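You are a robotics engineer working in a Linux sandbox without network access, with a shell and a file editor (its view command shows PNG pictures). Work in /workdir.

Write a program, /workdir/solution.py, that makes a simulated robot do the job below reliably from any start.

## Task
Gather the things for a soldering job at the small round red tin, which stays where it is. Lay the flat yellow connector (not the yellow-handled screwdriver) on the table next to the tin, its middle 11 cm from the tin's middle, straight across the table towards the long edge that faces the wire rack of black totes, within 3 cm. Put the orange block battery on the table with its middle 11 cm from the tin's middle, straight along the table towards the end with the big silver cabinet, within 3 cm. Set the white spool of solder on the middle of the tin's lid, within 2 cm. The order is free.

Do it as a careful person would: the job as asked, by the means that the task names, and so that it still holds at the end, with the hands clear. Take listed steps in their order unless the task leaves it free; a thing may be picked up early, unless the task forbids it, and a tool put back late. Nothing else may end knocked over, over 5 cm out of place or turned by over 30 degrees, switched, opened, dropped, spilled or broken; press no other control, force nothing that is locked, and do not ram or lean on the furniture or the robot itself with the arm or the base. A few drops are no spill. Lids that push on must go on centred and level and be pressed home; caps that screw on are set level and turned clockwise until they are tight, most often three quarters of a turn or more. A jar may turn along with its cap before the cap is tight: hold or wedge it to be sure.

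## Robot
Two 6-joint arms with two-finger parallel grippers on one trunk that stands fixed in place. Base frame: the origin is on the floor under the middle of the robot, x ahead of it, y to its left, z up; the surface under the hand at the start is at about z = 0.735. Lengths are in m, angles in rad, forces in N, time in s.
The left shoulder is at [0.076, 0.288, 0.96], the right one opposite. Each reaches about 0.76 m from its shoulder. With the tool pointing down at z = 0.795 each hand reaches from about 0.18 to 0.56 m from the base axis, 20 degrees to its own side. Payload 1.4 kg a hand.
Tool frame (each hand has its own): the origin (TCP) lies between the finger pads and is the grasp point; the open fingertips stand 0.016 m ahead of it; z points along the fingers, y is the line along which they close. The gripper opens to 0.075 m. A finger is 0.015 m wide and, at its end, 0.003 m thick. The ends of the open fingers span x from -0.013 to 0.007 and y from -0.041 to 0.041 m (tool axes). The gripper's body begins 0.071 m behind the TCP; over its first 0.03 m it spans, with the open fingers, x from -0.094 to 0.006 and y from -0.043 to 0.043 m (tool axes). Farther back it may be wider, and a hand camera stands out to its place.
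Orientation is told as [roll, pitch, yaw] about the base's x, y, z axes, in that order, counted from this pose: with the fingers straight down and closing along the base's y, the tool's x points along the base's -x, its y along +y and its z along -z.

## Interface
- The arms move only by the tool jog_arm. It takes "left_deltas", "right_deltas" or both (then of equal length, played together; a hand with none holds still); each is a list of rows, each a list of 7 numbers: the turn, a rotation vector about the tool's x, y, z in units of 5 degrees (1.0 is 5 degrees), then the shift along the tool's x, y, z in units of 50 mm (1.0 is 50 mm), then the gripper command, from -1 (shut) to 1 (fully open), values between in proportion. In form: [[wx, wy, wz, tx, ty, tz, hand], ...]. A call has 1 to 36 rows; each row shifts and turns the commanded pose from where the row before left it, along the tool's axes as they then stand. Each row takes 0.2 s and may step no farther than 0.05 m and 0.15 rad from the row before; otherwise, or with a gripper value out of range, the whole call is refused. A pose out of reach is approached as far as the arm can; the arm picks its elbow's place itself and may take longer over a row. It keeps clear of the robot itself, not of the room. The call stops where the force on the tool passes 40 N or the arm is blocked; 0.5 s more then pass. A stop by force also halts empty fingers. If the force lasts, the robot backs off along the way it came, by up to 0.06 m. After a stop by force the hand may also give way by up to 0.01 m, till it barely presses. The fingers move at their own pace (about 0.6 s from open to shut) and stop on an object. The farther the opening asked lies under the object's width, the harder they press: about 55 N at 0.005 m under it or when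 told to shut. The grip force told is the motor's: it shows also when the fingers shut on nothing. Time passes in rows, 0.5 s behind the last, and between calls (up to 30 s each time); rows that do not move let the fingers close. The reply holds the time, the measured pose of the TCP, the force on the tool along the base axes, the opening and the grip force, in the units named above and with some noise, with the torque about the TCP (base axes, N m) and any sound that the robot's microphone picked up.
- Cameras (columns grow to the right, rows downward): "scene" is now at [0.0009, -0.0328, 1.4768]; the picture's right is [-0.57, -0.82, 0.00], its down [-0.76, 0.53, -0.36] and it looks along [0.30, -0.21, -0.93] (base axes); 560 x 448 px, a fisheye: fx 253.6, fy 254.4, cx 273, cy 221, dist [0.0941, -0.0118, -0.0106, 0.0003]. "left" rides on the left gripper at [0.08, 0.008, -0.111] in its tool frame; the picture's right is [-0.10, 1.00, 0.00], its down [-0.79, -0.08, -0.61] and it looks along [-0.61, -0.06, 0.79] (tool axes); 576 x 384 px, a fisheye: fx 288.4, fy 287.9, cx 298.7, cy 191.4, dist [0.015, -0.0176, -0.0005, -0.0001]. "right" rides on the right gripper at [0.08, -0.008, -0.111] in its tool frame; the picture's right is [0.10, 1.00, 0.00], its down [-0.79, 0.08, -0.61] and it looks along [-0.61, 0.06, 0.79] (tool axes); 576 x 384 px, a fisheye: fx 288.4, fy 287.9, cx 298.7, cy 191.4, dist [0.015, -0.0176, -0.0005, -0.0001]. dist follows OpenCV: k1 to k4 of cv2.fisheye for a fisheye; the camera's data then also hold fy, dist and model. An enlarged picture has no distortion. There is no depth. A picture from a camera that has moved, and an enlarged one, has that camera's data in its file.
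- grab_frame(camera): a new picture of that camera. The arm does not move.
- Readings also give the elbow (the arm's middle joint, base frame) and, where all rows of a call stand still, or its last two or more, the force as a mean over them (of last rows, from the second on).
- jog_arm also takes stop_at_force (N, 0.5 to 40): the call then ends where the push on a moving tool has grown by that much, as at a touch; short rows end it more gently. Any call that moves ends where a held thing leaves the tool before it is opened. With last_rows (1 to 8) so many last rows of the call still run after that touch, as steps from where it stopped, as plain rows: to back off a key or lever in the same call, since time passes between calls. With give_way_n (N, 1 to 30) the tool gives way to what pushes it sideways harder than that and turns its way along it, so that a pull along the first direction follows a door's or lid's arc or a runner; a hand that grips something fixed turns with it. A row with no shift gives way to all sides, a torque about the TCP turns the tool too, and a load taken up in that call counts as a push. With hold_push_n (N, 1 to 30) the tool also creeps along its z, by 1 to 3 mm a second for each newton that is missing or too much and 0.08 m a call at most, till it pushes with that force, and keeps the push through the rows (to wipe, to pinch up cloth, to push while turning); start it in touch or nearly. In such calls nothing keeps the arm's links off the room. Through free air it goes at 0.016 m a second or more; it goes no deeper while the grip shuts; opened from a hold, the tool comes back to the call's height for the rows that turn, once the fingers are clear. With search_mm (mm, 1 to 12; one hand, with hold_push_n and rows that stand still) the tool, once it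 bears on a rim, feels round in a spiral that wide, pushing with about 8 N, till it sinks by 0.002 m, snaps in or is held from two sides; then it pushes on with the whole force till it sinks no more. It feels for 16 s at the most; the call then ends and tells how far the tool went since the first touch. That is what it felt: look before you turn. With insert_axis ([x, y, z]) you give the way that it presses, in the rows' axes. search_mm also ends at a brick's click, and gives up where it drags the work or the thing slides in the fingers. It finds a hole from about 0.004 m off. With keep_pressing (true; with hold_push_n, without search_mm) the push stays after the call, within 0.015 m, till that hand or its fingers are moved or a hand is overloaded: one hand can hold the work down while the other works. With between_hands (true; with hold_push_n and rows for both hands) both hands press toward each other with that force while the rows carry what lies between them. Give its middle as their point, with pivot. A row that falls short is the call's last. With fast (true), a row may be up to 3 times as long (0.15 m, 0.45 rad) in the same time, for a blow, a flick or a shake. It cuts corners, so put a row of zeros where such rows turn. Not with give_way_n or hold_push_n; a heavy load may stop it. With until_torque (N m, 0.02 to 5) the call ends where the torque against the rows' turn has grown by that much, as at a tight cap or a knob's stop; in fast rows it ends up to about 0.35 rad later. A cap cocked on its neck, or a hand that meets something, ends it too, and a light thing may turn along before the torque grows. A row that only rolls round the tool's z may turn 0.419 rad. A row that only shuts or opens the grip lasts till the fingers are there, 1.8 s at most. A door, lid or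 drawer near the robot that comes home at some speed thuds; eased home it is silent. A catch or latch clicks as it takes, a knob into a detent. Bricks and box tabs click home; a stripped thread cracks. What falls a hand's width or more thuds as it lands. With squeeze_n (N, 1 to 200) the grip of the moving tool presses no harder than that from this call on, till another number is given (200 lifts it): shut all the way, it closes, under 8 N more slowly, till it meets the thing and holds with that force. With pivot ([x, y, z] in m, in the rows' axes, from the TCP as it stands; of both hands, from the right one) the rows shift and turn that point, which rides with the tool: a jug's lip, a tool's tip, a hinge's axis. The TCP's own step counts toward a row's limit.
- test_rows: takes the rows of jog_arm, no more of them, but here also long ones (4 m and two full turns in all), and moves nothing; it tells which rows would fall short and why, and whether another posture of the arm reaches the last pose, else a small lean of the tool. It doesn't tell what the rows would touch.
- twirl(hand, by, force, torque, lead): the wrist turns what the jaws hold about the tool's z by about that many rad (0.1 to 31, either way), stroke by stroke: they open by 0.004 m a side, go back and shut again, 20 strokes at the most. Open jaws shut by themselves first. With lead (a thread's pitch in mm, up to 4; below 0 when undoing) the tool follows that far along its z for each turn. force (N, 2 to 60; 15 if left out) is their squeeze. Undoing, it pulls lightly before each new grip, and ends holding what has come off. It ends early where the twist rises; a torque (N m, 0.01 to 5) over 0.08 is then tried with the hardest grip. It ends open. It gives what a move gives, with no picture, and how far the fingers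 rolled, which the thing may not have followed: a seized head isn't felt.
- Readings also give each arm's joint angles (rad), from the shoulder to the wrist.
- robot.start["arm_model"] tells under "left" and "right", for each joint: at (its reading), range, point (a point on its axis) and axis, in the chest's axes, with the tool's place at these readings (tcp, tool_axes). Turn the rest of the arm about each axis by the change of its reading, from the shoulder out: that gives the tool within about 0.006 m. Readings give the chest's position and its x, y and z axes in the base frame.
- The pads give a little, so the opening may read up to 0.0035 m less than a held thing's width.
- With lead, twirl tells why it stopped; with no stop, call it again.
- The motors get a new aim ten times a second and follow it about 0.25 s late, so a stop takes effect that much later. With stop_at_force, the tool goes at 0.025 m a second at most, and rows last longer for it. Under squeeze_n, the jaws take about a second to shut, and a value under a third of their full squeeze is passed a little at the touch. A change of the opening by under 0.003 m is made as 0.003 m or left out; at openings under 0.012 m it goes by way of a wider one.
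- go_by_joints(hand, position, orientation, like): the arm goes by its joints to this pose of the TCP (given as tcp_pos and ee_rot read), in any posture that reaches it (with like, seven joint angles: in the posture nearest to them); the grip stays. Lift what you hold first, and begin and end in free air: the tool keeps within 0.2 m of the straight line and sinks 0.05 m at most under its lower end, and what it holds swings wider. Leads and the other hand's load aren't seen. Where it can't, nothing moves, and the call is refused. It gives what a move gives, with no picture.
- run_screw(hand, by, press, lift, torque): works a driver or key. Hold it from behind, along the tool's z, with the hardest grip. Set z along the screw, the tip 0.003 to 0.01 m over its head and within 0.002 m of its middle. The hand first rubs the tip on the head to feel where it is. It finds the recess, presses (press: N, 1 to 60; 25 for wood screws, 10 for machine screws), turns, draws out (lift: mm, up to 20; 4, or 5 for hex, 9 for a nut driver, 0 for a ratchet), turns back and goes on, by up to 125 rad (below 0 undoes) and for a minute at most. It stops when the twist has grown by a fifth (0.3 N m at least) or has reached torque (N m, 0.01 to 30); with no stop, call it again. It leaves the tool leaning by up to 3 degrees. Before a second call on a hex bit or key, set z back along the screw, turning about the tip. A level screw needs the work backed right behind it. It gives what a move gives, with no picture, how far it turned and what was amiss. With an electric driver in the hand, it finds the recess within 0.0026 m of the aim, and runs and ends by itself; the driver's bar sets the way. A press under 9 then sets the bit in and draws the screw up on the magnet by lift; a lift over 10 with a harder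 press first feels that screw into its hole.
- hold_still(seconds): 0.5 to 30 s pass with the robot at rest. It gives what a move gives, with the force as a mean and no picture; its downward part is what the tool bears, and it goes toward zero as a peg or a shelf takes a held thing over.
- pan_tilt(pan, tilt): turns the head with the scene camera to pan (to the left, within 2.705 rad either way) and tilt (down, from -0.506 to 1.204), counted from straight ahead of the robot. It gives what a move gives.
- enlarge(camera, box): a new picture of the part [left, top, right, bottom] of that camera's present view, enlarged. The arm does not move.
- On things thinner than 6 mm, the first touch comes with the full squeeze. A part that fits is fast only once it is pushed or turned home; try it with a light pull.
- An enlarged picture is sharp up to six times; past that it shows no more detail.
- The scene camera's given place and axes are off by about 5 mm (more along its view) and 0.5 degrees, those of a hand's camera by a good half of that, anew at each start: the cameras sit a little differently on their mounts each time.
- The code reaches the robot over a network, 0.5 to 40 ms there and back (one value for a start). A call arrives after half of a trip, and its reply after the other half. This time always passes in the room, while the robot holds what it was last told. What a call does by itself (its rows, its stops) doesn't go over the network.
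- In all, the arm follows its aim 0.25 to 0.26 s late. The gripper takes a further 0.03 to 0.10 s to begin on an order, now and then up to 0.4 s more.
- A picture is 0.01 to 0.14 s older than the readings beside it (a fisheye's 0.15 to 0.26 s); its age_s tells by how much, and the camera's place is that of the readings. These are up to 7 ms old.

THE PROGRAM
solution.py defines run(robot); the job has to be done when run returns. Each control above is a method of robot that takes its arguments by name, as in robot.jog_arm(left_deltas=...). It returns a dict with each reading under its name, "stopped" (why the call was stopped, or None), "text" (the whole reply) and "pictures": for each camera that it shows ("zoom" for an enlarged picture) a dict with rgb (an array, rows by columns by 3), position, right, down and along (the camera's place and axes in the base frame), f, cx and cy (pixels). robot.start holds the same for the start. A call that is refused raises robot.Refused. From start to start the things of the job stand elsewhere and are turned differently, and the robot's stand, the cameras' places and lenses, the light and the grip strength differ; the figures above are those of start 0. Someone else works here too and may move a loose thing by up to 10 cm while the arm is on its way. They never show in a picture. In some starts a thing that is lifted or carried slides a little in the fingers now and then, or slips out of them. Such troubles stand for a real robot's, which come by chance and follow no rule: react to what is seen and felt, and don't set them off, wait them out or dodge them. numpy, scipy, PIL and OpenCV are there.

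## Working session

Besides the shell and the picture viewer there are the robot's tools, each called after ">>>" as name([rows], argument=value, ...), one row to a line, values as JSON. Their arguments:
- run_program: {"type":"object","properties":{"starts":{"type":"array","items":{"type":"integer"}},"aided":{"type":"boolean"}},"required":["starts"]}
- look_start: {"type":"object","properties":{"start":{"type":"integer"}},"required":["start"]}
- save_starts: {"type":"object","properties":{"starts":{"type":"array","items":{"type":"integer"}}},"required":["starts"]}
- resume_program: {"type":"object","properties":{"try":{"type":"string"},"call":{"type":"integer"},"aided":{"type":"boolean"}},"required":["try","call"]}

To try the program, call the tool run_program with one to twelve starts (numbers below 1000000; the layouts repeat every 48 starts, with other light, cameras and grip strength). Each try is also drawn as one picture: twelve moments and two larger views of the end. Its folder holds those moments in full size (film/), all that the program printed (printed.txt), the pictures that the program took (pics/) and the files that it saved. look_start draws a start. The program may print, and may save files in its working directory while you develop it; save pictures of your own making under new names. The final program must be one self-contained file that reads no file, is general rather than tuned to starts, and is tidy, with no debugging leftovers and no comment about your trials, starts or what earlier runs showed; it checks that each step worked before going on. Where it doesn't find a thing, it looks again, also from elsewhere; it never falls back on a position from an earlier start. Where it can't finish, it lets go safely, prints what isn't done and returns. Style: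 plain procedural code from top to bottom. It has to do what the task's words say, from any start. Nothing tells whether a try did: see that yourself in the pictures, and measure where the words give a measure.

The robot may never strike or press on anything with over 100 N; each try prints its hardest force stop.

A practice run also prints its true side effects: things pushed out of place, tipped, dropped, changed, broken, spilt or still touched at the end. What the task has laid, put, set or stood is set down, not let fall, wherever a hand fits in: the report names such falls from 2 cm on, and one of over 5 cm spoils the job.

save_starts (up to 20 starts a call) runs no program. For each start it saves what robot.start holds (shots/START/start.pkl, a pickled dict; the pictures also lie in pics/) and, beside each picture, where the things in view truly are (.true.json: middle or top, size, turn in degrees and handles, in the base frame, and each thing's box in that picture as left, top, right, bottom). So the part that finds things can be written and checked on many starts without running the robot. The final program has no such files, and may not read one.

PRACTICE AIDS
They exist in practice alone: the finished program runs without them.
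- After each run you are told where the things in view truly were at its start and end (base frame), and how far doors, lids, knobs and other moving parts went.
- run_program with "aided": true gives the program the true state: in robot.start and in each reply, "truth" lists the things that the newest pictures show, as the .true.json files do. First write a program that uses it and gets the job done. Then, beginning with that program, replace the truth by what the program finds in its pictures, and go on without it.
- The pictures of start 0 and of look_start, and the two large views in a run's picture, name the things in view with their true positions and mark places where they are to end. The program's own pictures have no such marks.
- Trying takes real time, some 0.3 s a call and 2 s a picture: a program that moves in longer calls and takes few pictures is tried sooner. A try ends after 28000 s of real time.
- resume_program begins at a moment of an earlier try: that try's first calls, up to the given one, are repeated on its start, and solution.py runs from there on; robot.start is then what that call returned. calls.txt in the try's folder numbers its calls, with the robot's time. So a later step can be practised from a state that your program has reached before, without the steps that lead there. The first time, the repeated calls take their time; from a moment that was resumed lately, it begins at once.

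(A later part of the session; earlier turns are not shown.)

```bash
cd /workdir && ls && wc -l src/* && cat src/a_head.py src/b_vision.py
```

```text
build.py
cal1.py
camerr.py
col.py
dbg_01_edge.jpg
dbg_02_edge.jpg
dev.py
ed.py
explib.py
farplan.py
grid.py
hv.py
kin.py
nt.sh
off.py
pics
rep.py
runs
sg.py
shots
solution.py
src
st1.py
start0
sv.py
t1.py
t10.py
t11.py
t12.py
t13.py
t14.py
t15.py
t2.py
t3.py
t4.py
t5.py
t6.py
t7.py
t8.py
t9.py
tab.py
vis0.py
x_survey.py
  244 src/a_head.py
  266 src/b_vision.py
  151 src/c_motion.py
  268 src/d_survey.py
  186 src/e_plan.py
  288 src/f_job.py
  131 src/z_dev.py
 1534 total
"""Gather a connector, a battery and a spool of solder at the red tin.

The head camera finds the things, the table's edge, the rack and the height of
the clutter. Each thing is then moved by the grip that keeps the most room
round the hand; the hand's camera corrects the arm's readings on the way, and
the head camera checks the result. Lengths are in m and angles in rad.
"""
from contextlib import suppress
from itertools import product
from types import SimpleNamespace

import cv2
import numpy as np
from scipy import ndimage
from scipy.spatial.transform import Rotation

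TABLE = 0.735
BESIDE_TIN = 0.11
UP = np.array([0.0, 0.0, 1.0])
DEGREE = np.pi / 180


# ---------------------------------------------------------------- geometry

def turned(axis, angle):
    """Rotation matrices about a base axis, for one angle or an array of them."""
    angle = np.asarray(angle, float)
    vectors = angle.reshape(-1, 1) * np.eye(3)["xyz".index(axis)]
    return Rotation.from_rotvec(vectors).as_matrix().reshape(angle.shape + (3, 3))


def matrix(vector):
    return Rotation.from_rotvec(vector).as_matrix()


def vector(rotation):
    return Rotation.from_matrix(rotation).as_rotvec()


def level(angle):
    """Level unit vectors at these bearings."""
    return np.stack([np.cos(angle), np.sin(angle), 0 * np.asarray(angle)], -1)


def bearing_of(way):
    return np.arctan2(way[..., 1], way[..., 0])


def length(way):
    return np.linalg.norm(way, axis=-1)


def apart(a, b):
    """Level distance between points."""
    return length((a - b)[..., :2])


def carried(pose, points):
    """Points given in the frame of a pose, or of several, in the base frame."""
    position, axes = pose
    return position[..., None, :] + points @ np.swapaxes(axes, -1, -2)


def corners(size):
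    return np.array(list(product((-0.5, 0.5), repeat=3))) * np.asarray(size)


def ring(radius, height):
    return radius * level(np.arange(32) * np.pi / 16) + height * UP


def block(size, rounding, height=0.0):
    """Points on a box with rounded edges."""
    ways = np.array(list(product((0, 1), repeat=3))[1:], float)
    ways /= np.linalg.norm(ways, axis=1, keepdims=True)
    eighth = np.array(size) / 2 - rounding + rounding * ways
    return (corners(2)[:, None] * eighth).reshape(-1, 3) + height * UP


def box_distance(points, middle, axes, size):
    beyond = np.abs((points - middle) @ axes) - np.asarray(size) / 2
    return length(np.maximum(beyond, 0)) + np.minimum(beyond.max(-1), 0)


# -------------------------------------------------------------- the things

SIZE = {"spool": np.array([0.058, 0.058, 0.031]),
        "tin": np.array([0.054, 0.054, 0.059]),
        "battery": np.array([0.026, 0.017, 0.048]),
        "connector": np.array([0.074, 0.026, 0.022])}
ROUND = ("tin", "spool")

# Convex parts whose rims bound the colour of each thing in a picture.
PARTS = {"tin": [np.r_[ring(0.025, -0.0295), ring(0.025, 0.02)],
                 np.r_[ring(0.0267, 0.018), ring(0.0267, 0.0285), ring(0.026, 0.0295)]],
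         "spool": [np.r_[ring(0.029, 0.0155), ring(0.029, 0.0135)],
                   np.r_[ring(0.029, -0.0155), ring(0.029, -0.0135)],
                   ring(0.009, 0.0155)],
         "battery": [block((0.0254, 0.0167, 0.0455), 0.0016, -0.00125),
                     block((0.0254, 0.0167, 0.002), 0.001, 0.0205)],
         "connector": [block(SIZE["connector"], 0.0045)]}

# The ways each thing can rest; the first is the proper one.
RESTS = {"tin": [np.eye(3)],
         "spool": [np.eye(3), turned("y", np.pi / 2)],
         "battery": [np.eye(3), turned("y", np.pi / 2), turned("y", np.pi / 2) @ turned("z", np.pi / 2)],
         "connector": [np.eye(3)]}


def new_thing(kind, middle, axes):
    return SimpleNamespace(kind=kind, middle=np.array(middle, float), axes=axes)


def extent(thing, way):
    """The thing's size along a direction."""
    own = np.abs(np.einsum("...i,...ij->...j", way, thing.axes))
    if thing.kind in ROUND:
        return SIZE[thing.kind][0] * length(own[..., :2]) + SIZE[thing.kind][2] * own[..., 2]
    return own @ SIZE[thing.kind]


def upright(thing):
    return abs(thing.axes[2, 2]) > 0.9


def surface(thing):
    return np.concatenate(PARTS[thing.kind]) @ thing.axes.T + thing.middle


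def thing_distance(points, thing):
    if thing.kind not in ROUND:
        return box_distance(points, thing.middle, thing.axes, SIZE[thing.kind])
    own = (points - thing.middle) @ thing.axes
    flat = np.stack([np.hypot(own[..., 0], own[..., 1]), 0 * own[..., 1], own[..., 2]], -1)
    return box_distance(flat, 0, np.eye(3), SIZE[thing.kind])


# ------------------------------------------------------------------ the arms

SIDE = {"left": 1.0, "right": -1.0}
SHOULDER = {hand: np.array([0.06, 0.3 * side, 0.96]) for hand, side in SIDE.items()}
SHOULDER_OFFSET, UPPER_ARM, WRIST_LINK = 0.02, 0.264, 0.074
FOREARM, FOREARM_BEND = np.hypot(0.245, 0.06), np.arctan2(0.06, 0.245)
WRIST_TO_TCP = np.array([0.044, 0.0, 0.1663])
FINGERS_DOWN = np.diag([-1.0, 1.0, -1.0])
PARKED = np.array([0.0, -0.6, 0.0, 1.95, 0.0, np.pi / 2, 0.0])
LOWEST = np.array([-2.583, -1.536, -np.inf, 0.035, -1.536, 0.035, -2.059])
HIGHEST = np.array([3.019, 2.059, np.inf, 3.054, 1.536, 3.107, 2.059])
WIDEST = 0.075

# The plate that carries the arms, and the shoulders on it: middle and size.
PLATE = (np.array([0.04, 0.0, 0.878]), np.array([0.22, 0.82, 0.03]))
BODY = [PLATE] + [(place - 0.01 * UP, np.array([0.1, 0.1, 0.11])) for place in SHOULDER.values()]


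def joints_for(hand, position, axes):
    """Joint angles for TCP poses, and how much reach each leaves to spare."""
    side = SIDE[hand]
    across, along = axes[..., 0], axes[..., 2]
    wrist = position - axes @ WRIST_TO_TCP - SHOULDER[hand]
    bearing = bearing_of(wrist)
    outward = level(bearing)
    pitch = np.arctan2(-along[..., 2], (along * outward).sum(-1))
    swing = np.arcsin(np.clip((along * np.cross(UP, outward)).sum(-1), -1, 1))
    out = np.hypot(wrist[..., 0], wrist[..., 1]) - SHOULDER_OFFSET - WRIST_LINK * np.cos(pitch)
    up = wrist[..., 2] + WRIST_LINK * np.sin(pitch)
    span = np.hypot(out, up)
    elbow = np.arccos(np.clip((span ** 2 - UPPER_ARM ** 2 - FOREARM ** 2) / (2 * UPPER_ARM * FOREARM), -1, 1))
    lean = np.arctan2(out, up) - np.arctan2(FOREARM * np.sin(elbow), UPPER_ARM + FOREARM * np.cos(elbow))
    unrolled = -np.sin(pitch)[..., None] * outward - np.cos(pitch)[..., None] * UP
    roll = np.arctan2((np.cross(unrolled, across) * along).sum(-1), (unrolled * across).sum(-1))
    wrist_pitch = pitch - lean - elbow - FOREARM_BEND + np.pi / 2
    joints = [-side * bearing, lean, 0 * lean, elbow + FOREARM_BEND, wrist_pitch, np.pi / 2 + side * swing, -side * roll]
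    return np.stack(joints, -1), UPPER_ARM + FOREARM - span


def pose_for(hand, joints):
    """TCP poses for joint angles, and points along the arm from the shoulder to the wrist."""
    side = SIDE[hand]
    outward = level(-side * joints[..., 0])

    def dipped(angle):
        return np.cos(angle)[..., None] * outward - np.sin(angle)[..., None] * UP

    forearm_pitch = joints[..., 1] + joints[..., 3] - np.pi / 2
    pitch = forearm_pitch + joints[..., 4]
    shoulder = SHOULDER[hand] + SHOULDER_OFFSET * outward
    elbow = shoulder + UPPER_ARM * dipped(joints[..., 1] - np.pi / 2)
    forearm_end = elbow + FOREARM * dipped(forearm_pitch - FOREARM_BEND)
    wrist = forearm_end + WRIST_LINK * dipped(pitch)
    swing, roll = side * (joints[..., 5:6] - np.pi / 2), -side * joints[..., 6:7]
    along = np.cos(swing) * dipped(pitch) + np.sin(swing) * np.cross(UP, outward)
    unrolled = dipped(pitch + np.pi / 2)
    across = np.cos(roll) * unrolled + np.sin(roll) * np.cross(along, unrolled)
    axes = np.stack([across, np.cross(along, across), along], -1)
    links = [shoulder + part * (elbow - shoulder) for part in (0.4, 0.7, 1.0)]
    links += [elbow + part * (forearm_end - elbow) for part in (0.25, 0.5, 0.75, 1.0)]
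    links += [wrist, wrist - 0.05 * unrolled]
    return wrist + axes @ WRIST_TO_TCP, axes, np.stack(links, -2)


def tool_axes(heading, tilt, bank=0.0):
    """Fingers tilted from straight down toward a heading, their closing line banked."""
    return turned("z", heading) @ turned("x", bank) @ turned("y", -np.asarray(tilt)) @ FINGERS_DOWN


def within_reach(hand, position, axes):
    """The poses, drawn in toward the shoulder where the elbow would have to straighten."""
    for _ in range(4):
        joints, spare = joints_for(hand, position, axes)
        position = position + np.minimum(spare - 0.002, 0)[..., None] * level(-SIDE[hand] * joints[..., 0])
    return position, axes


def joint_path(hand, *stations):
    """TCP poses along straight lines between sets of joint angles."""
    legs = [np.linspace(start, end, int(np.abs(end - start).max() / 0.06) + 2)[1:]
            for start, end in zip(stations, stations[1:])]
    return pose_for(hand, np.concatenate(legs))[:2]


def finger_points(opening, side):
    """Points on one finger, in the tool frame."""
    # From the tip back: z, the x of the slanted edge, and the thickness.
    sections = [(0.016, -0.005, 0.003), (0.004, -0.014, 0.006), (-0.01, -0.024, 0.01),
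                (-0.025, -0.035, 0.015), (-0.04, -0.047, 0.02), (-0.056, -0.062, 0.027), (-0.066, -0.09, 0.031)]
    shut = np.array([[x, side * y, z] for z, back, thick in sections
                     for x in (0.005, back / 2, back) for y in (0.0, thick)])
    return shut + np.multiply.outer(opening, [0, side / 2, 0])[..., None, :]


def both_fingers(opening):
    return np.concatenate([finger_points(opening, side) for side in (1, -1)], -2)


def hand_points(hand):
    """Points on the gripper's body and on its camera, in the tool frame."""
    lens = np.array([0.08, 0.008 * SIDE[hand], -0.111])
    look = turned("y", -0.657)
    cube = np.array(list(product((-0.012, 0, 0.012), (-0.013, 0, 0.013), (-0.027, -0.003)))) @ look.T + lens
    stalk = [[x, lens[1] * x / lens[0] + y, -0.114] for x in (0.015, 0.035, 0.055, 0.07) for y in (-0.005, 0.005)]
    rail = list(product(np.linspace(-0.094, 0.006, 6), np.linspace(-0.045, 0.045, 5), [-0.071]))
    behind = list(product((-0.094, -0.044, 0.006), (-0.045, 0, 0.045), [-0.1]))
    return np.r_[cube, stalk, rail, behind]


# ------------------------------------------------------------------ pictures

def to_pixels(camera, points):
    offset = np.asarray(points, float) - camera["position"]
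    x, y, z = offset @ camera["right"], offset @ camera["down"], offset @ camera["along"]
    if camera.get("model") == "fisheye":
        radius = np.hypot(x, y) + 1e-12
        angle = np.minimum(np.arctan2(radius, z), 1.5)
        scale = angle * np.polyval([*camera["dist"][::-1], 1], angle ** 2) / radius
    else:
        scale = 1 / np.maximum(z, 1e-3)
    return np.stack([camera["cx"] + camera["f"] * x * scale,
                     camera["cy"] + camera.get("fy", camera["f"]) * y * scale], -1)


def to_rays(camera, pixels):
    pixels = np.asarray(pixels, float)
    x = (pixels[..., 0] - camera["cx"]) / camera["f"]
    y = (pixels[..., 1] - camera["cy"]) / camera.get("fy", camera["f"])
    z = np.ones_like(x)
    if camera.get("model") == "fisheye":
        radius = angle = np.hypot(x, y) + 1e-12
        for _ in range(10):
            angle = radius / np.polyval([*camera["dist"][::-1], 1], angle ** 2)
        x, y, z = x * np.sin(angle) / radius, y * np.sin(angle) / radius, np.cos(angle)
    rays = np.stack([x, y, z], -1) @ np.array([camera["right"], camera["down"], camera["along"]])
    return rays / np.linalg.norm(rays, axis=-1, keepdims=True)


def at_height(eye, rays, height):
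    """Where rays from the eye come down to a height."""
    return eye + rays * (height - eye[2]) / np.minimum(rays[..., 2:], -1e-3)


def in_view(camera, points, border=2):
    pixels = to_pixels(camera, points)
    ahead = (points - camera["position"]) @ camera["along"]
    inside = (pixels >= border) & (pixels < np.array(camera["rgb"].shape[1::-1]) - border - 1)
    return inside.all(-1) & (ahead > 0.5 * length(points - camera["position"]))


def pixel_rays(camera):
    return to_rays(camera, np.stack(np.indices(camera["rgb"].shape[:2])[::-1], -1))


def moved_camera(camera, shift, turn, pivot):
    """The camera turned about a pivot and shifted."""
    axes = {name: turn @ camera[name] for name in ("right", "down", "along")}
    return {**camera, **axes, "position": pivot + shift + turn @ (camera["position"] - pivot)}


def top_view(views, middle, bearing, pixel, count):
    """What a camera in the place of these views would show of the table, looking straight down.

    Later views cover earlier ones. The picture's right lies along the bearing.
    """
    eye, right, down = views[0]["position"], level(bearing), level(bearing - np.pi / 2)
    top = {"position": eye, "right": right, "down": down, "along": -UP, "f": (eye[2] - TABLE) / pixel,
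           "cx": count / 2 - (middle - eye) @ right / pixel, "cy": count / 2 - (middle - eye) @ down / pixel,
           "rgb": np.zeros((count, count, 3), np.uint8), "seen": np.zeros((count, count), bool)}
    top["spots"] = at_height(eye, pixel_rays(top), TABLE)
    for view in views:
        inside = in_view(view, top["spots"])
        pixels = to_pixels(view, top["spots"]).astype(np.float32)
        top["rgb"][inside] = cv2.remap(view["rgb"], pixels, None, cv2.INTER_CUBIC)[inside]
        top["seen"] |= inside
    return top


def grown(mask, pixels):
    """The mask grown by so many pixels, or shrunk if they are negative."""
    if pixels < 0:
        return ~grown(~mask, -pixels)
    return cv2.distanceTransform((~mask).astype(np.uint8), cv2.DIST_L2, 5) <= pixels


def silhouette(camera, parts):
    """Mask of the pixels of an undistorted picture that these convex parts cover."""
    mask = np.zeros(camera["rgb"].shape[:2], np.uint8)
    for points in parts:
        ahead = points[(points - camera["position"]) @ camera["along"] > 0.01]
        if len(ahead) > 2:
            cv2.fillConvexPoly(mask, cv2.convexHull(to_pixels(camera, ahead).round().astype(np.int32)), 1)
    return mask > 0


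def shape_of(thing):
    return [part @ thing.axes.T + thing.middle for part in PARTS[thing.kind]]


def hue_strength_value(rgb):
    hsv = cv2.cvtColor(cv2.GaussianBlur(rgb.astype(np.float32) / 255, (0, 0), 0.7), cv2.COLOR_RGB2HSV)
    return (hsv[..., 0] + 180) % 360 - 180, hsv[..., 1], hsv[..., 2]


def colour_masks(rgb, kind):
    """Masks of the thing's colour; white is tried at several levels, since the table shines."""
    hue, strength, value = hue_strength_value(rgb)
    if kind == "tin":
        return [(hue > -16) & (hue < 6.5) & (strength > 0.38) & (value > 0.1)]
    if kind == "battery":
        return [(hue >= 6.5) & (hue < 26) & (strength > 0.48) & (value > 0.1)]
    if kind == "connector":
        return [(hue > 43) & (hue < 75) & (strength > 0.38) & (value > 0.25)]
    grey = strength < 0.22
    white = np.percentile(value * grey, 99.5)
    return [grey & (value > part * white) for part in (0.9, 0.8, 0.7, 0.6)]


def patches(mask, least):
    """The connected patches of a mask that have at least so many pixels, as masks."""
    count, labels, stats, _ = cv2.connectedComponentsWithStats(mask.astype(np.uint8))
    return [labels == i for i in range(1, count) if stats[i, cv2.CC_STAT_AREA] >= least]


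def middle_pixel(patch):
    return np.argwhere(patch).mean(0)[::-1]


def rim_pixels(rgb, patch, holes, hidden):
    """Points on the edge round a patch, without those where a shadow or something else cuts it off."""
    rims = cv2.findContours(patch.astype(np.uint8), cv2.RETR_LIST if holes else cv2.RETR_EXTERNAL,
                            cv2.CHAIN_APPROX_NONE)[0]
    pixels = np.concatenate(rims)[:, 0]
    inner = ((pixels > 3) & (pixels < np.array(patch.shape[::-1]) - 4)).all(1)
    pixels = pixels[inner & ~hidden[pixels[:, 1], pixels[:, 0]]]
    pixels = pixels[::max(1, len(pixels) // 100)]
    soft = cv2.GaussianBlur(patch.astype(np.float32), (0, 0), 1.5)
    inward = np.stack([cv2.Sobel(soft, -1, 1, 0), cv2.Sobel(soft, -1, 0, 1)], -1)[pixels[:, 1], pixels[:, 0]]
    inward /= np.linalg.norm(inward, axis=1, keepdims=True) + 1e-9
    steps = np.linspace(-3, 3, 13)
    crossing = pixels[:, None] + steps[:, None] * inward[:, None]
    colours = np.array([ndimage.map_coordinates(plane, crossing.T[::-1], float, order=1) for plane in rgb.transpose(2, 0, 1)])
    change = (np.diff(colours, axis=1) ** 2).sum(0) ** 2 + 1e-9
    pixels = pixels + ((steps[1:] - 0.25) @ change / change.sum(0))[:, None] * inward
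    contrast = length((colours[:, -1] - colours[:, 0]).T)
    return pixels[contrast > 8]


def outlines(camera, kind, near, within, hidden):
    """Patches of the thing's colour and of about its size near a place, with their rims as rays."""
    distance = np.linalg.norm(near - camera["position"])
    pixel = distance * ((near - camera["position"]) @ camera["along"] / distance) ** 1.5 / camera["f"]
    size = np.sort(SIZE[kind])
    found = []
    for mask in colour_masks(camera["rgb"], kind):
        mask = cv2.morphologyEx(mask.astype(np.uint8), cv2.MORPH_OPEN, np.ones((3, 3), np.uint8))
        for patch in patches(mask, 0.2 * size[0] * size[1] / pixel ** 2):
            ray = to_rays(camera, middle_pixel(patch))
            rim = rim_pixels(camera["rgb"], patch, kind == "spool", hidden)
            close = np.linalg.norm(camera["position"] + distance * ray - near) < within
            if close and len(rim) > 20 and patch.sum() * pixel ** 2 < 3 * size[1] * size[2]:
                found.append(SimpleNamespace(camera=camera, patch=patch, filled=True, hidden=hidden, ray=ray,
                                             rim=to_rays(camera, rim)))
    return found


def edge_outlines(camera, thing, hidden):
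    """The sharp edges round where a thing should be, as one outline; they last where a shadow greys its white."""
    near = grown(silhouette(camera, shape_of(thing)), 0.08 * camera["f"])
    edges = (cv2.Canny(cv2.GaussianBlur(camera["rgb"], (0, 0), 1.5), 8, 24, L2gradient=True) > 0) & near & ~hidden
    rim = to_rays(camera, np.argwhere(edges)[::6, ::-1])
    return [SimpleNamespace(camera=camera, patch=edges, filled=False, hidden=hidden, ray=None, rim=rim)] * (len(rim) > 20)


# --------------------------------------------------- fitting shapes to rims

def rim_gaps(eye, rim, thing):
    """For each outline that the thing shows, how far outside of it each ray passes."""
    ahead = thing.middle - eye
    distance = np.linalg.norm(ahead)
    across = np.cross(ahead, [0.31, 0.83, 0.46])
    view = np.stack([across, np.cross(ahead, across), ahead], 1)
    view /= np.linalg.norm(view, axis=0)
    seen = rim @ view
    seen = distance * seen[:, :2] / seen[:, 2:]
    gaps = []
    for part in PARTS[thing.kind]:
        points = (part @ thing.axes.T + ahead) @ view
        points = distance * points[:, :2] / np.maximum(points[:, 2:], 1e-3)
        hull = points[cv2.convexHull((1000 * points).astype(np.float32), returnPoints=False)[:, 0]]
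        normals = (np.roll(hull, -1, 0) - hull)[:, ::-1] * [1, -1]
        normals /= np.linalg.norm(normals, axis=1, keepdims=True) + 1e-12
        gaps.append((seen @ normals.T - (hull * normals).sum(1)).max(1))
    if thing.kind in ROUND:
        joint, facing = np.minimum(*gaps[:2]), gaps[int(ahead @ thing.axes[:, 2] > 0)]
        gaps = [joint] if thing.kind == "tin" else [joint, facing, gaps[2]]
    return np.array(gaps)


def best_fit(gaps_for, spread, start=None, scales=(0.008, 0.003, 0.001, 0.0005)):
    """The values, expected within their spread of zero, that lay the outlines on the rims.

    gaps_for(values) gives a list of rim_gaps. Rays that fit no outline count less and less.
    """
    spread = np.array(spread, float)
    values = np.zeros(len(spread)) if start is None else np.array(start, float)
    for scale in np.repeat(scales, 4):
        parts = [np.abs(gaps).argmin(0) for gaps in gaps_for(values)]

        def misses(trial):
            return np.concatenate([gaps[part, np.arange(len(part))] for gaps, part in zip(gaps_for(trial), parts)])

        miss = misses(values)
        slopes = np.array([misses(values + step) - miss for step in 1e-4 * np.eye(len(values))]) / 1e-4
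        weighted = slopes * 0.3 * scale ** 2 / (scale ** 2 + 0.5 * miss ** 2) ** 2
        values = values - np.linalg.solve(weighted @ slopes.T + np.diag(spread ** -2),
                                          weighted @ miss + values / spread ** 2)
    return values


def match(outline, thing):
    """From 0 to 1: how well a thing explains an outline."""
    camera, parts = outline.camera, shape_of(thing)
    eye = camera["position"]
    fitting = (np.abs(rim_gaps(eye, outline.rim, thing)).min(0) < 0.0012).mean()
    expected = whole = silhouette(camera, parts[:2])
    if thing.kind == "spool":
        nearest = min(parts[:2], key=lambda part: length(part.mean(0) - eye))
        expected = silhouette(camera, [nearest]) & ~silhouette(camera, parts[2:])
    elif thing.kind == "battery" and (eye - thing.middle) @ thing.axes[:, 2] > SIZE["battery"][2] / 2:
        expected = whole & ~silhouette(camera, parts[1:])
    if not outline.filled:
        border = ((whole & ~grown(whole, -1)) | (expected & ~grown(expected, -1))) & ~outline.hidden
        return ((grown(outline.patch, 3) & border).sum() / max(border.sum(), 1)) ** 2
    expected = expected & ~outline.hidden
    covered = (grown(outline.patch, 3) & expected).sum() / max(expected.sum(), 1)
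    return fitting * covered * (outline.patch & grown(whole, 2)).sum() / outline.patch.sum()


def shifted(thing, values):
    """The thing slid along the table by two values and turned by the third."""
    return new_thing(thing.kind, thing.middle + [values[0], values[1], 0], turned("z", values[2]) @ thing.axes)


def patch_middle(thing, eye):
    """The point of a thing that is seen in the middle of its patch: the spool's near face, the battery's side."""
    axis, toward = thing.axes[:, 2], eye - thing.middle
    if thing.kind == "spool":
        return thing.middle + axis * np.sign(axis @ toward) * SIZE["spool"][2] / 2
    side = toward - axis * (axis @ toward)
    return thing.middle + 0.01 * side / length(side) * (thing.kind == "battery")


def resting_fit(outline, kind, ground):
    """The thing at rest on a level ground that best explains an outline, and how well it does."""
    eye = outline.camera["position"]
    best = (0.0, None)
    for rest in RESTS[kind]:
        thing = new_thing(kind, at_height(eye, outline.ray, ground), rest)
        thing.middle[2] += extent(thing, UP) / 2
        count = 1 if kind in ROUND and upright(thing) else 4 if upright(thing) else 8
        for angle in np.arange(count) * np.pi / 4:
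            first = shifted(thing, [0, 0, angle])
            seen = patch_middle(first, eye)
            first.middle += at_height(eye, outline.ray, seen[2]) - seen
            values = best_fit(lambda trial: [rim_gaps(eye, outline.rim, shifted(first, trial))], [0.03, 0.03, 1])
            fitted = shifted(first, values)
            score = match(outline, fitted) - (0 if upright(thing) else 0.12)
            if score > best[0]:
                best = (score, fitted)
        if best[0] > 0.9:
            break
    return best
```

```bash
cd /workdir && cat src/c_motion.py src/d_survey.py
```

```text
# ------------------------------------------------------------ moving the arms
#
# A pose is a position and a matrix of axes. "Read" poses are what the robot
# tells; "true" poses include the error that the hand's camera has shown.

class Setback(Exception):
    """A step did not work out."""


def new_cell(robot):
    """Everything that is known about the robot and the table."""
    cell = SimpleNamespace(robot=robot, readings=robot.start, things={}, clutter=None, home_pan=0.0,
                           toward_rack=None, failed=[],
                           opening={hand: WIDEST for hand in SIDE},
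                           error={hand: (np.zeros(3), np.eye(3)) for hand in SIDE})
    cell.command = {hand: read_pose(cell, hand) for hand in SIDE}
    return cell


def read_pose(cell, hand, readings=None):
    readings = readings or cell.readings
    turn = Rotation.from_euler("xyz", readings[hand + "_ee_rot"]).as_matrix()
    return np.array(readings[hand + "_tcp_pos"], float), turn @ FINGERS_DOWN


def true_pose(cell, hand):
    (position, axes), (shift, turn) = read_pose(cell, hand), cell.error[hand]
    return position + shift, turn @ axes


def as_read(cell, hand, pose):
    shift, turn = cell.error[hand]
    return pose[0] - shift, turn.T @ pose[1]


def joints_at(cell, hand, pose):
    return joints_for(hand, *as_read(cell, hand, pose))[0]


def raised(cell, hand, pose, rise, back=0.0):
    """True poses above others, or drawn back along the fingers, as far as the reach allows."""
    position, axes = as_read(cell, hand, pose)
    return within_reach(hand, position + rise * UP - back * pose[1][..., 2], axes)[0] + cell.error[hand][0], pose[1]


def grip_width(cell, hand):
    return cell.readings[hand + "_grip_width"]


def go_to(cell, hand, pose):
    """Go by the joints to a read pose. This also settles where the command stands."""
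    orientation = Rotation.from_matrix(pose[1] @ FINGERS_DOWN).as_euler("xyz")
    cell.command[hand] = pose
    with suppress(cell.robot.Refused):
        cell.readings = cell.robot.go_by_joints(hand=hand, position=pose[0].tolist(), orientation=orientation.tolist(),
                                                like=joints_for(hand, *pose)[0].tolist())


def jog(cell, hand, poses, pace):
    """Lead the command through read poses, by the pace a row at most, and check that the hand follows."""
    position, axes = cell.command[hand]
    rows, stopped = [], None
    for goal, goal_axes in poses:
        twist = vector(axes.T @ goal_axes)
        count = int(max(length(goal - position), length(twist) / 3) / pace) + 1
        for _ in range(count):
            row = [*(twist / count / (5 * DEGREE)), *((goal - position) @ axes / count / 0.05),
                   2 * cell.opening[hand] / WIDEST - 1]
            rows.append([float(value) for value in row])
            axes = axes @ matrix(twist / count)
        position = goal
    while rows and not stopped:
        cell.readings = cell.robot.jog_arm(**{hand + "_deltas": rows[:36]})
        rows, stopped = rows[36:], cell.readings["stopped"]
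    cell.command[hand] = position, axes
    if stopped or length(position - read_pose(cell, hand)[0]) > 0.025:
        say('STOP', hand, stopped, cell.readings[hand + "_force"], (position - read_pose(cell, hand)[0]) * 1000)  #dev
        go_to(cell, hand, read_pose(cell, hand))
        raise Setback(stopped or f"the {hand} hand did not follow")


def set_opening(cell, hand, opening):
    cell.opening[hand] = float(np.clip(opening, 0, WIDEST))
    jog(cell, hand, [cell.command[hand]], 0.01)


def travel(cell, hand, stations, pace=0.045):
    """Move through free air by way of these sets of joint angles."""
    jog(cell, hand, zip(*joint_path(hand, joints_for(hand, *cell.command[hand])[0], *stations)), pace)


def way_in(cell, hand, pose):
    """Joint angles from the parked arm to a pose: first round, then down."""
    joints = joints_at(cell, hand, pose)
    return [np.r_[joints[0], PARKED[1:]], joints]


def miss_of(cell, hand, goal):
    position, axes = true_pose(cell, hand)
    return length(goal[0] - position) + 0.06 * length(vector(goal[1] @ axes.T))


def ease(cell, hand, goal, within):
    """Go gently to a true pose, moving the command on by what friction leaves of the way."""
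    for _ in range(8):
        say('   ease', (true_pose(cell, hand)[0] - goal[0]) * 1000, vector(true_pose(cell, hand)[1] @ goal[1].T) / DEGREE, 'lead', (cell.command[hand][0] - read_pose(cell, hand)[0]) * 1000, cell.readings[hand + "_force"], level=2)  #dev
        if miss_of(cell, hand, goal) < within:
            return
        (position, axes), (aim, aim_axes) = true_pose(cell, hand), cell.command[hand]
        jog(cell, hand, [within_reach(hand, aim + goal[0] - position, goal[1] @ axes.T @ aim_axes)], 0.006)
    if miss_of(cell, hand, goal) > within + 0.005:
        raise Setback(f"the {hand} hand did not get to its place")


def lift(cell, hand, rise, pace=0.012):
    """Raise the hand straight up; at the end of its reach it is drawn in, at that of a joint it tilts."""
    position, axes = cell.command[hand]
    rises = np.linspace(0, rise, int(rise / 0.025) + 2)[1:, None] * UP
    joints = joints_for(hand, *within_reach(hand, position + rises, axes))[0]
    jog(cell, hand, zip(*pose_for(hand, joints.clip(LOWEST + 0.02, HIGHEST - 0.02))[:2]), pace)


def sink(cell, hand, depth):
    """Go down in short steps till the hand stops following. Tells whether it did within this depth.

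    The joints are soft, so a touch shows far sooner in the hand's place than in the force.
    """
    heights = []
    for _ in range(int(depth / 0.002)):
        position, axes = cell.command[hand]
        jog(cell, hand, [within_reach(hand, position - 0.002 * UP, axes)], 0.004)
        heights.append(read_pose(cell, hand)[0][2])
        say('   down', true_pose(cell, hand)[0] * 1000, 'lead', (cell.command[hand][0] - read_pose(cell, hand)[0]) * 1000, cell.readings[hand + "_force"], level=2)  #dev
        under_way = heights[0] - heights[-1] > 0.005 or heights[-1] - position[2] > 0.01
        if under_way and len(heights) > 2 and heights[-3] - heights[-1] < 0.001:
            jog(cell, hand, [(position + 0.001 * UP, axes)], 0.004)
            return True
    return False


def park(cell, hand):
    """Take the arm up and to its side, out of the head camera's way."""
    for _ in range(3):
        with suppress(Setback):
            lift(cell, hand, max(1.12 - cell.command[hand][0][2], 0), 0.04)
            travel(cell, hand, [np.r_[joints_for(hand, *cell.command[hand])[0][0], PARKED[1:]], PARKED])
            break
    go_to(cell, hand, pose_for(hand, PARKED)[:2])
    cell.error[hand] = np.zeros(3), np.eye(3)


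# ------------------------------------------------------- finding the things

HEAD_TILT = 0.85
STEREO_PAN = 1.2
VOXEL, GRID, TALLEST = 0.005, 260, 0.27


def head_view(cell, pan, tilt=HEAD_TILT):
    cell.readings = cell.robot.pan_tilt(pan=float(np.clip(pan, -2.7, 2.7)), tilt=tilt)
    return cell.robot.grab_frame(camera="scene")["pictures"]["scene"]


def hand_camera(cell, hand):
    """The hand's camera as it truly stands now, with its picture from the start."""
    (first, first_axes), (position, axes) = read_pose(cell, hand, cell.robot.start), true_pose(cell, hand)
    return moved_camera(cell.robot.start["pictures"][hand], position - first, axes @ first_axes.T, first)


def truly_placed(cell, name, picture):
    if name == "scene":
        return picture
    return moved_camera(picture, *cell.error[name], read_pose(cell, name)[0])


def enlarged(cell, name, camera, point, radius):
    """A new picture of what lies within a radius of a point."""
    size = np.array(camera["rgb"].shape[1::-1])
    half = np.clip(camera["f"] * radius / length(point - camera["position"]), 46, 150)
    middle = np.clip(to_pixels(camera, point), half, size - half)
    box = [int(edge) for edge in (*(middle - half), *(middle + half))]
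    return truly_placed(cell, name, cell.robot.enlarge(camera=name, box=box)["pictures"]["zoom"])


def behind_robot(cell, camera):
    """Mask of the pixels that the robot covers."""
    parts = [corners(size) + middle for middle, size in BODY]
    for hand in SIDE:
        pose = true_pose(cell, hand)
        fingers = [carried(pose, finger_points(grip_width(cell, hand), side)) for side in (1, -1)]
        if length(camera["position"] - pose[0]) < 0.16:
            rail = carried(pose, corners([0.1, 0.09, 0.01]) + [-0.044, 0, -0.073])
            parts += fingers + [rail]
        else:
            links = np.r_[[SHOULDER[hand]], pose_for(hand, joints_at(cell, hand, pose))[2]]
            ball = block([0.08] * 3, 0.04)
            parts += [np.r_[start + ball, end + ball] for start, end in zip(links, links[1:])]
            parts.append(np.concatenate(fingers + [carried(pose, hand_points(hand))]))
    return grown(silhouette(camera, parts), int(0.014 * camera["f"]))


def hidden_pixels(cell, camera, kind, place):
    """Mask of the pixels where the robot, another thing or the clutter may hide this place."""
    eye = camera["position"]
    parts = [part for thing in cell.things.values() for part in shape_of(thing)
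             if thing.kind != kind and length(thing.middle - eye) < length(place - eye)]
    if cell.clutter:
        tops = cell.clutter.tops
        tops = tops[(apart(tops, eye) < apart(place, eye) - 0.02) & (apart(tops, place) < 0.2)]
        parts += [corners([VOXEL, VOXEL, top[2] - TABLE]) + top - (top[2] - TABLE) / 2 * UP for top in tops]
    return behind_robot(cell, camera) | grown(silhouette(camera, parts), int(0.003 * camera["f"]))


def hints(cell, view, kind):
    """Places within reach where a view shows a patch of the thing's colour, the likeliest first."""
    top = top_view([view], np.array([0.3, 0.0, TABLE]), 0.0, 0.0025, 800)
    reachable = np.minimum(*(apart(top["spots"], place) for place in SHOULDER.values())) < 0.9
    free = top["seen"] & reachable & ~grown(behind_robot(cell, top), -3)
    expected = np.prod(np.sort(SIZE[kind])[1:]) / 0.0025 ** 2
    masks = colour_masks(top["rgb"] * free[..., None], kind)
    likeness, found, places = np.mean(masks, axis=0), [], []
    for mask in masks:
        for patch in patches(grown(grown(mask, -1), 1), 0.06 * expected):
            standing_out = likeness[patch].mean() - likeness[grown(patch, 6) & ~grown(patch, 2)].mean()
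            found.append((0.15 * abs(np.log(patch.sum() / expected)) - standing_out, tuple(middle_pixel(patch))))
    for _, pixel in sorted(found):
        place = at_height(top["position"], to_rays(top, pixel), TABLE + 0.02)
        if all(apart(place, other) > 0.04 for other in places):
            places.append(place)
    return places[:12]


def find(cell, name, view, kind):
    """Look for a thing in a view, first where it was last. Tells whether it was found."""
    if kind == "tin" and "spool" in cell.things and cell.things["spool"].middle[2] > TABLE + SIZE["tin"][2]:
        return True  # The spool rests on it and hides it.
    last = [cell.things[kind].middle] if kind in cell.things else []
    best, best_score = None, 0.62
    for place in last + hints(cell, view, kind):
        if best_score > 0.8 or not in_view(view, place):
            continue
        close = enlarged(cell, name, view, place, 0.1)
        for outline in outlines(close, kind, place, 0.08, hidden_pixels(cell, close, kind, place)):
            fits = [resting_fit(outline, kind, TABLE)]
            if kind == "spool" and "tin" in cell.things:
                score, thing = resting_fit(outline, kind, TABLE + SIZE["tin"][2])
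                if thing and apart(thing.middle, cell.things["tin"].middle) < 0.035:
                    fits.append((score, thing))
            for score, thing in fits:
                if score > best_score:
                    best, best_score = thing, score
    say('find', name, kind, best and describe(cell, best), round(best_score, 2), level=1 if best else 0)  #dev
    if best:
        cell.things[kind] = best
    return best is not None


def survey(cell, kinds):
    """Find these things with the head from several sides, then with the hands. Tells which are missing."""
    missing = list(kinds)
    for pan in cell.home_pan, -0.8, 0.8:
        if missing:
            view = head_view(cell, pan)
            missing = [kind for kind in missing if not find(cell, "scene", view, kind)]
    for hand, turn in product(SIDE, (-1.2, 1.2)):
        if missing:
            position = read_pose(cell, hand, cell.robot.start)[0]
            pose = within_reach(hand, position, tool_axes(bearing_of(position - SHOULDER[hand]) + turn, 0.0))
            travel(cell, hand, way_in(cell, hand, pose))
            view = cell.robot.grab_frame(camera=hand)["pictures"][hand]
            missing = [kind for kind in missing if not find(cell, hand, view, kind)]
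            park(cell, hand)
    for kind in missing:
        cell.things.pop(kind, None)
    return missing


# ----------------------------------------------- the table and its clutter

def bare_table(top, free, tin):
    """Mask of the pixels of a top view that show the bare table: its colour, and no edges."""
    pixel = (top["position"][2] - TABLE) / top["f"]
    shades = cv2.GaussianBlur(np.log(top["rgb"] + np.float32(8)), (0, 0), 1.2)
    shades -= np.median(shades[free & (apart(top["spots"], tin.middle) < 0.25)], axis=0)
    light = shades.mean(-1)
    like = free & (np.abs(shades - light[..., None]).max(-1) < 0.09) & (light > -0.55) & (light < 0.7)
    like &= ndimage.gaussian_gradient_magnitude(light, 1.0) < 0.03
    inner = grown(like, -int(0.007 / pixel))
    return like & grown(np.any(patches(inner, (0.12 / pixel) ** 2), axis=0), int(0.008 / pixel))


def across_table(cell):
    """The bearing square to the table's long edges, one way or the other."""
    tin = cell.things["tin"]
    top = top_view([head_view(cell, bearing_of(tin.middle))], tin.middle, 0.0, 0.003, 600)
    free = top["seen"] & ~behind_robot(cell, top)
    whole = ndimage.binary_fill_holes(bare_table(top, free, tin))
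    edge = top["spots"][whole & ~grown(whole, -1) & grown(free, -4)]
    bearings = np.arange(720) * np.pi / 720
    lines = ((edge - tin.middle) @ level(bearings).T / 0.002 + 1000).astype(int)
    votes = [np.convolve(np.bincount(line), [1, 2, 2, 1]).max() for line in lines.T]
    show('edge', top["rgb"], whole & ~grown(whole, -1) & grown(free, -4), ~free)  #dev
    return bearings[np.argmax(votes)]


def find_rack(cell):
    """The way across the table toward the rack: the side with the totes' yellow lids."""
    across = across_table(cell)
    for tilt in 0.45, 0.15:
        lids = []
        for bearing in across, across - np.pi:
            view = head_view(cell, bearing, tilt)
            hue, strength, value = hue_strength_value(view["rgb"])
            yellow = (hue > 45) & (hue < 70) & (strength > 0.5) & (value > 0.3)
            lids.append((yellow & (pixel_rays(view) @ level(bearing) > 0.75)).sum())
        say('rack', np.round(across / DEGREE, 1), lids)  #dev
        if max(lids) > 100 + 3 * min(lids):
            return level(across - np.pi * np.argmax(lids))
    raise Setback("the rack of totes was not found")


def aligned(top, other, bare):
    """The other top view's picture, laid onto this one by the grain of the bare table."""
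    grains = []
    for rgb in top["rgb"], other["rgb"]:
        light = np.log(rgb.mean(-1, dtype=np.float32) + 20)
        grains.append(np.clip(cv2.GaussianBlur(light, (0, 0), 1.5) - cv2.GaussianBlur(light, (0, 0), 7), -0.02, 0.02))
    likeness = cv2.matchTemplate(np.pad(grains[1] * bare, 20), grains[0] * bare, cv2.TM_CCORR)
    shift = np.array(cv2.minMaxLoc(likeness)[3]) - 20
    warp = np.c_[np.eye(2), shift].astype(np.float32)
    stop = cv2.TERM_CRITERIA_COUNT | cv2.TERM_CRITERIA_EPS, 30, 1e-4
    try:
        warp = cv2.findTransformECC(*grains, warp.copy(), cv2.MOTION_AFFINE, stop, bare.astype(np.uint8), 1)[1]
    except cv2.error:
        print("The two views of the table are matched by a shift only.")
    say('warp', shift, warp.ravel(), level=1)  #dev
    return cv2.warpAffine(other["rgb"], warp, bare.shape[::-1], flags=cv2.INTER_CUBIC | cv2.WARP_INVERSE_MAP)


def stereo_heights(top, other, bare):
    """For each pixel of a top view, how high over the table the two views put it."""
    pair = [cv2.GaussianBlur(np.clip((np.log(rgb + np.float32(20)) - 3) * 95, 0, 255), (0, 0), 0.7).astype(np.uint8)
            for rgb in (top["rgb"], aligned(top, other, bare))]
    matcher = cv2.StereoSGBM_create(minDisparity=-4, numDisparities=32, blockSize=5, P1=200, P2=2400,
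                                    mode=cv2.STEREO_SGBM_MODE_HH)
    depth = top["position"][2] - TABLE
    slip = cv2.medianBlur(np.maximum(matcher.compute(*pair), 0).astype(np.float32), 5) / 16 * depth / top["f"]
    return depth * slip / (apart(top["position"], other["position"]) + slip)


def column_heights(top, feet, mask):
    """How tall a column on each foot could be without leaving a mask of the top view."""
    heights, standing = np.zeros(feet.shape[:2]), np.ones(feet.shape[:2], bool)
    for height in np.arange(0.002, TALLEST, 0.003):
        pixels = to_pixels(top, feet + height * UP).round().astype(int).clip(0, len(mask) - 1)
        standing &= mask[pixels[..., 1], pixels[..., 0]]
        heights[standing] = height
    return heights


def clutter_heights(cell, feet, top, other):
    """The clutter's height on each foot of a grid.

    Small things are measured by stereo. Large ones are too plain for that,
    and are taken to be as tall as they could be.
    """
    eye = top["position"]
    free = top["seen"] & other["seen"] & ~behind_robot(cell, top)
    bare = bare_table(top, free, cell.things["tin"])
    own = grown(silhouette(top, [part for thing in cell.things.values() for part in shape_of(thing)]), 7)
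    if "connector" in cell.things:
        grey = hue_strength_value(top["rgb"])[1] < 0.25
        own &= ~(grey & grown(silhouette(top, shape_of(cell.things["connector"])), -2))

    edges = np.percentile(top["spots"][bare] @ cell.toward_rack, [0.1, 99.9])

    def on_table(points):
        return np.abs(points @ cell.toward_rack - edges.mean()) < np.ptp(edges) / 2 - 0.015

    small = grown(~bare, -3) & free & ~own & on_table(top["spots"])
    rise = stereo_heights(top, other, grown(bare, -8))[small]
    points = eye + (top["spots"][small] - eye) * (1 - rise[:, None] / (eye[2] - TABLE))
    index = tuple(((points - feet[0, 0]) / VOXEL).round().astype(int)[:, :2].clip(0, GRID - 1).T)
    heights, support = np.zeros((2, GRID, GRID))
    np.maximum.at(heights, index, rise)
    np.add.at(support, index, 1)
    heights = np.minimum(heights * (support > 5), column_heights(top, feet, grown(~bare, 1)))
    heights = ndimage.median_filter(ndimage.grey_closing(heights, 3), 3)

    large = grown(grown(~bare & ~own, -45), 45)
    in_sight = (column_heights(top, feet, free) > 0) & on_table(feet)
    heights = np.maximum(heights, ndimage.grey_opening(column_heights(top, feet, large) * in_sight, 5))
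    heights[heights < 0.008] = 0
    for thing in cell.things.values():
        heights[thing_distance(feet + (thing.middle[2] - TABLE) * UP, thing) < 0.006] = 0
    show('bare', top["rgb"], small, ~free)  #dev
    return heights


def map_clutter(cell):
    """Measure what else stands on the table, and how far each point above the table is from it."""
    tin = cell.things["tin"].middle
    middle = np.mean([thing.middle for thing in cell.things.values()], axis=0)
    ahead = bearing_of(tin)
    tiles = [middle + 0.24 * level(ahead + (quarter + 0.5) * np.pi / 2) for quarter in range(4)]
    views = []
    for pan in cell.home_pan + np.copysign(STEREO_PAN, ahead - cell.home_pan), cell.home_pan:
        view = head_view(cell, pan)
        views.insert(0, [view] + [enlarged(cell, "scene", view, tile, 0.23) for tile in tiles])
    baseline = bearing_of(views[1][0]["position"] - views[0][0]["position"])
    offsets = (np.stack(np.indices((GRID, GRID)), -1) - GRID / 2) * VOXEL
    feet = np.dstack([tin[:2] + offsets, np.full((GRID, GRID), TABLE)])
    heights = clutter_heights(cell, feet, *(top_view(group, tin, baseline, 0.001, 1300) for group in views))
    solid = (np.arange(0, TALLEST + 0.05, VOXEL) < heights[..., None] + VOXEL / 2) & (heights[..., None] > 0)
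    cell.clutter = SimpleNamespace(corner=feet[0, 0], tops=(feet + heights[..., None] * UP)[heights > 0],
                                   distance=ndimage.distance_transform_edt(~solid, VOXEL).astype(np.float32))
    show_heights(heights)  #dev
```

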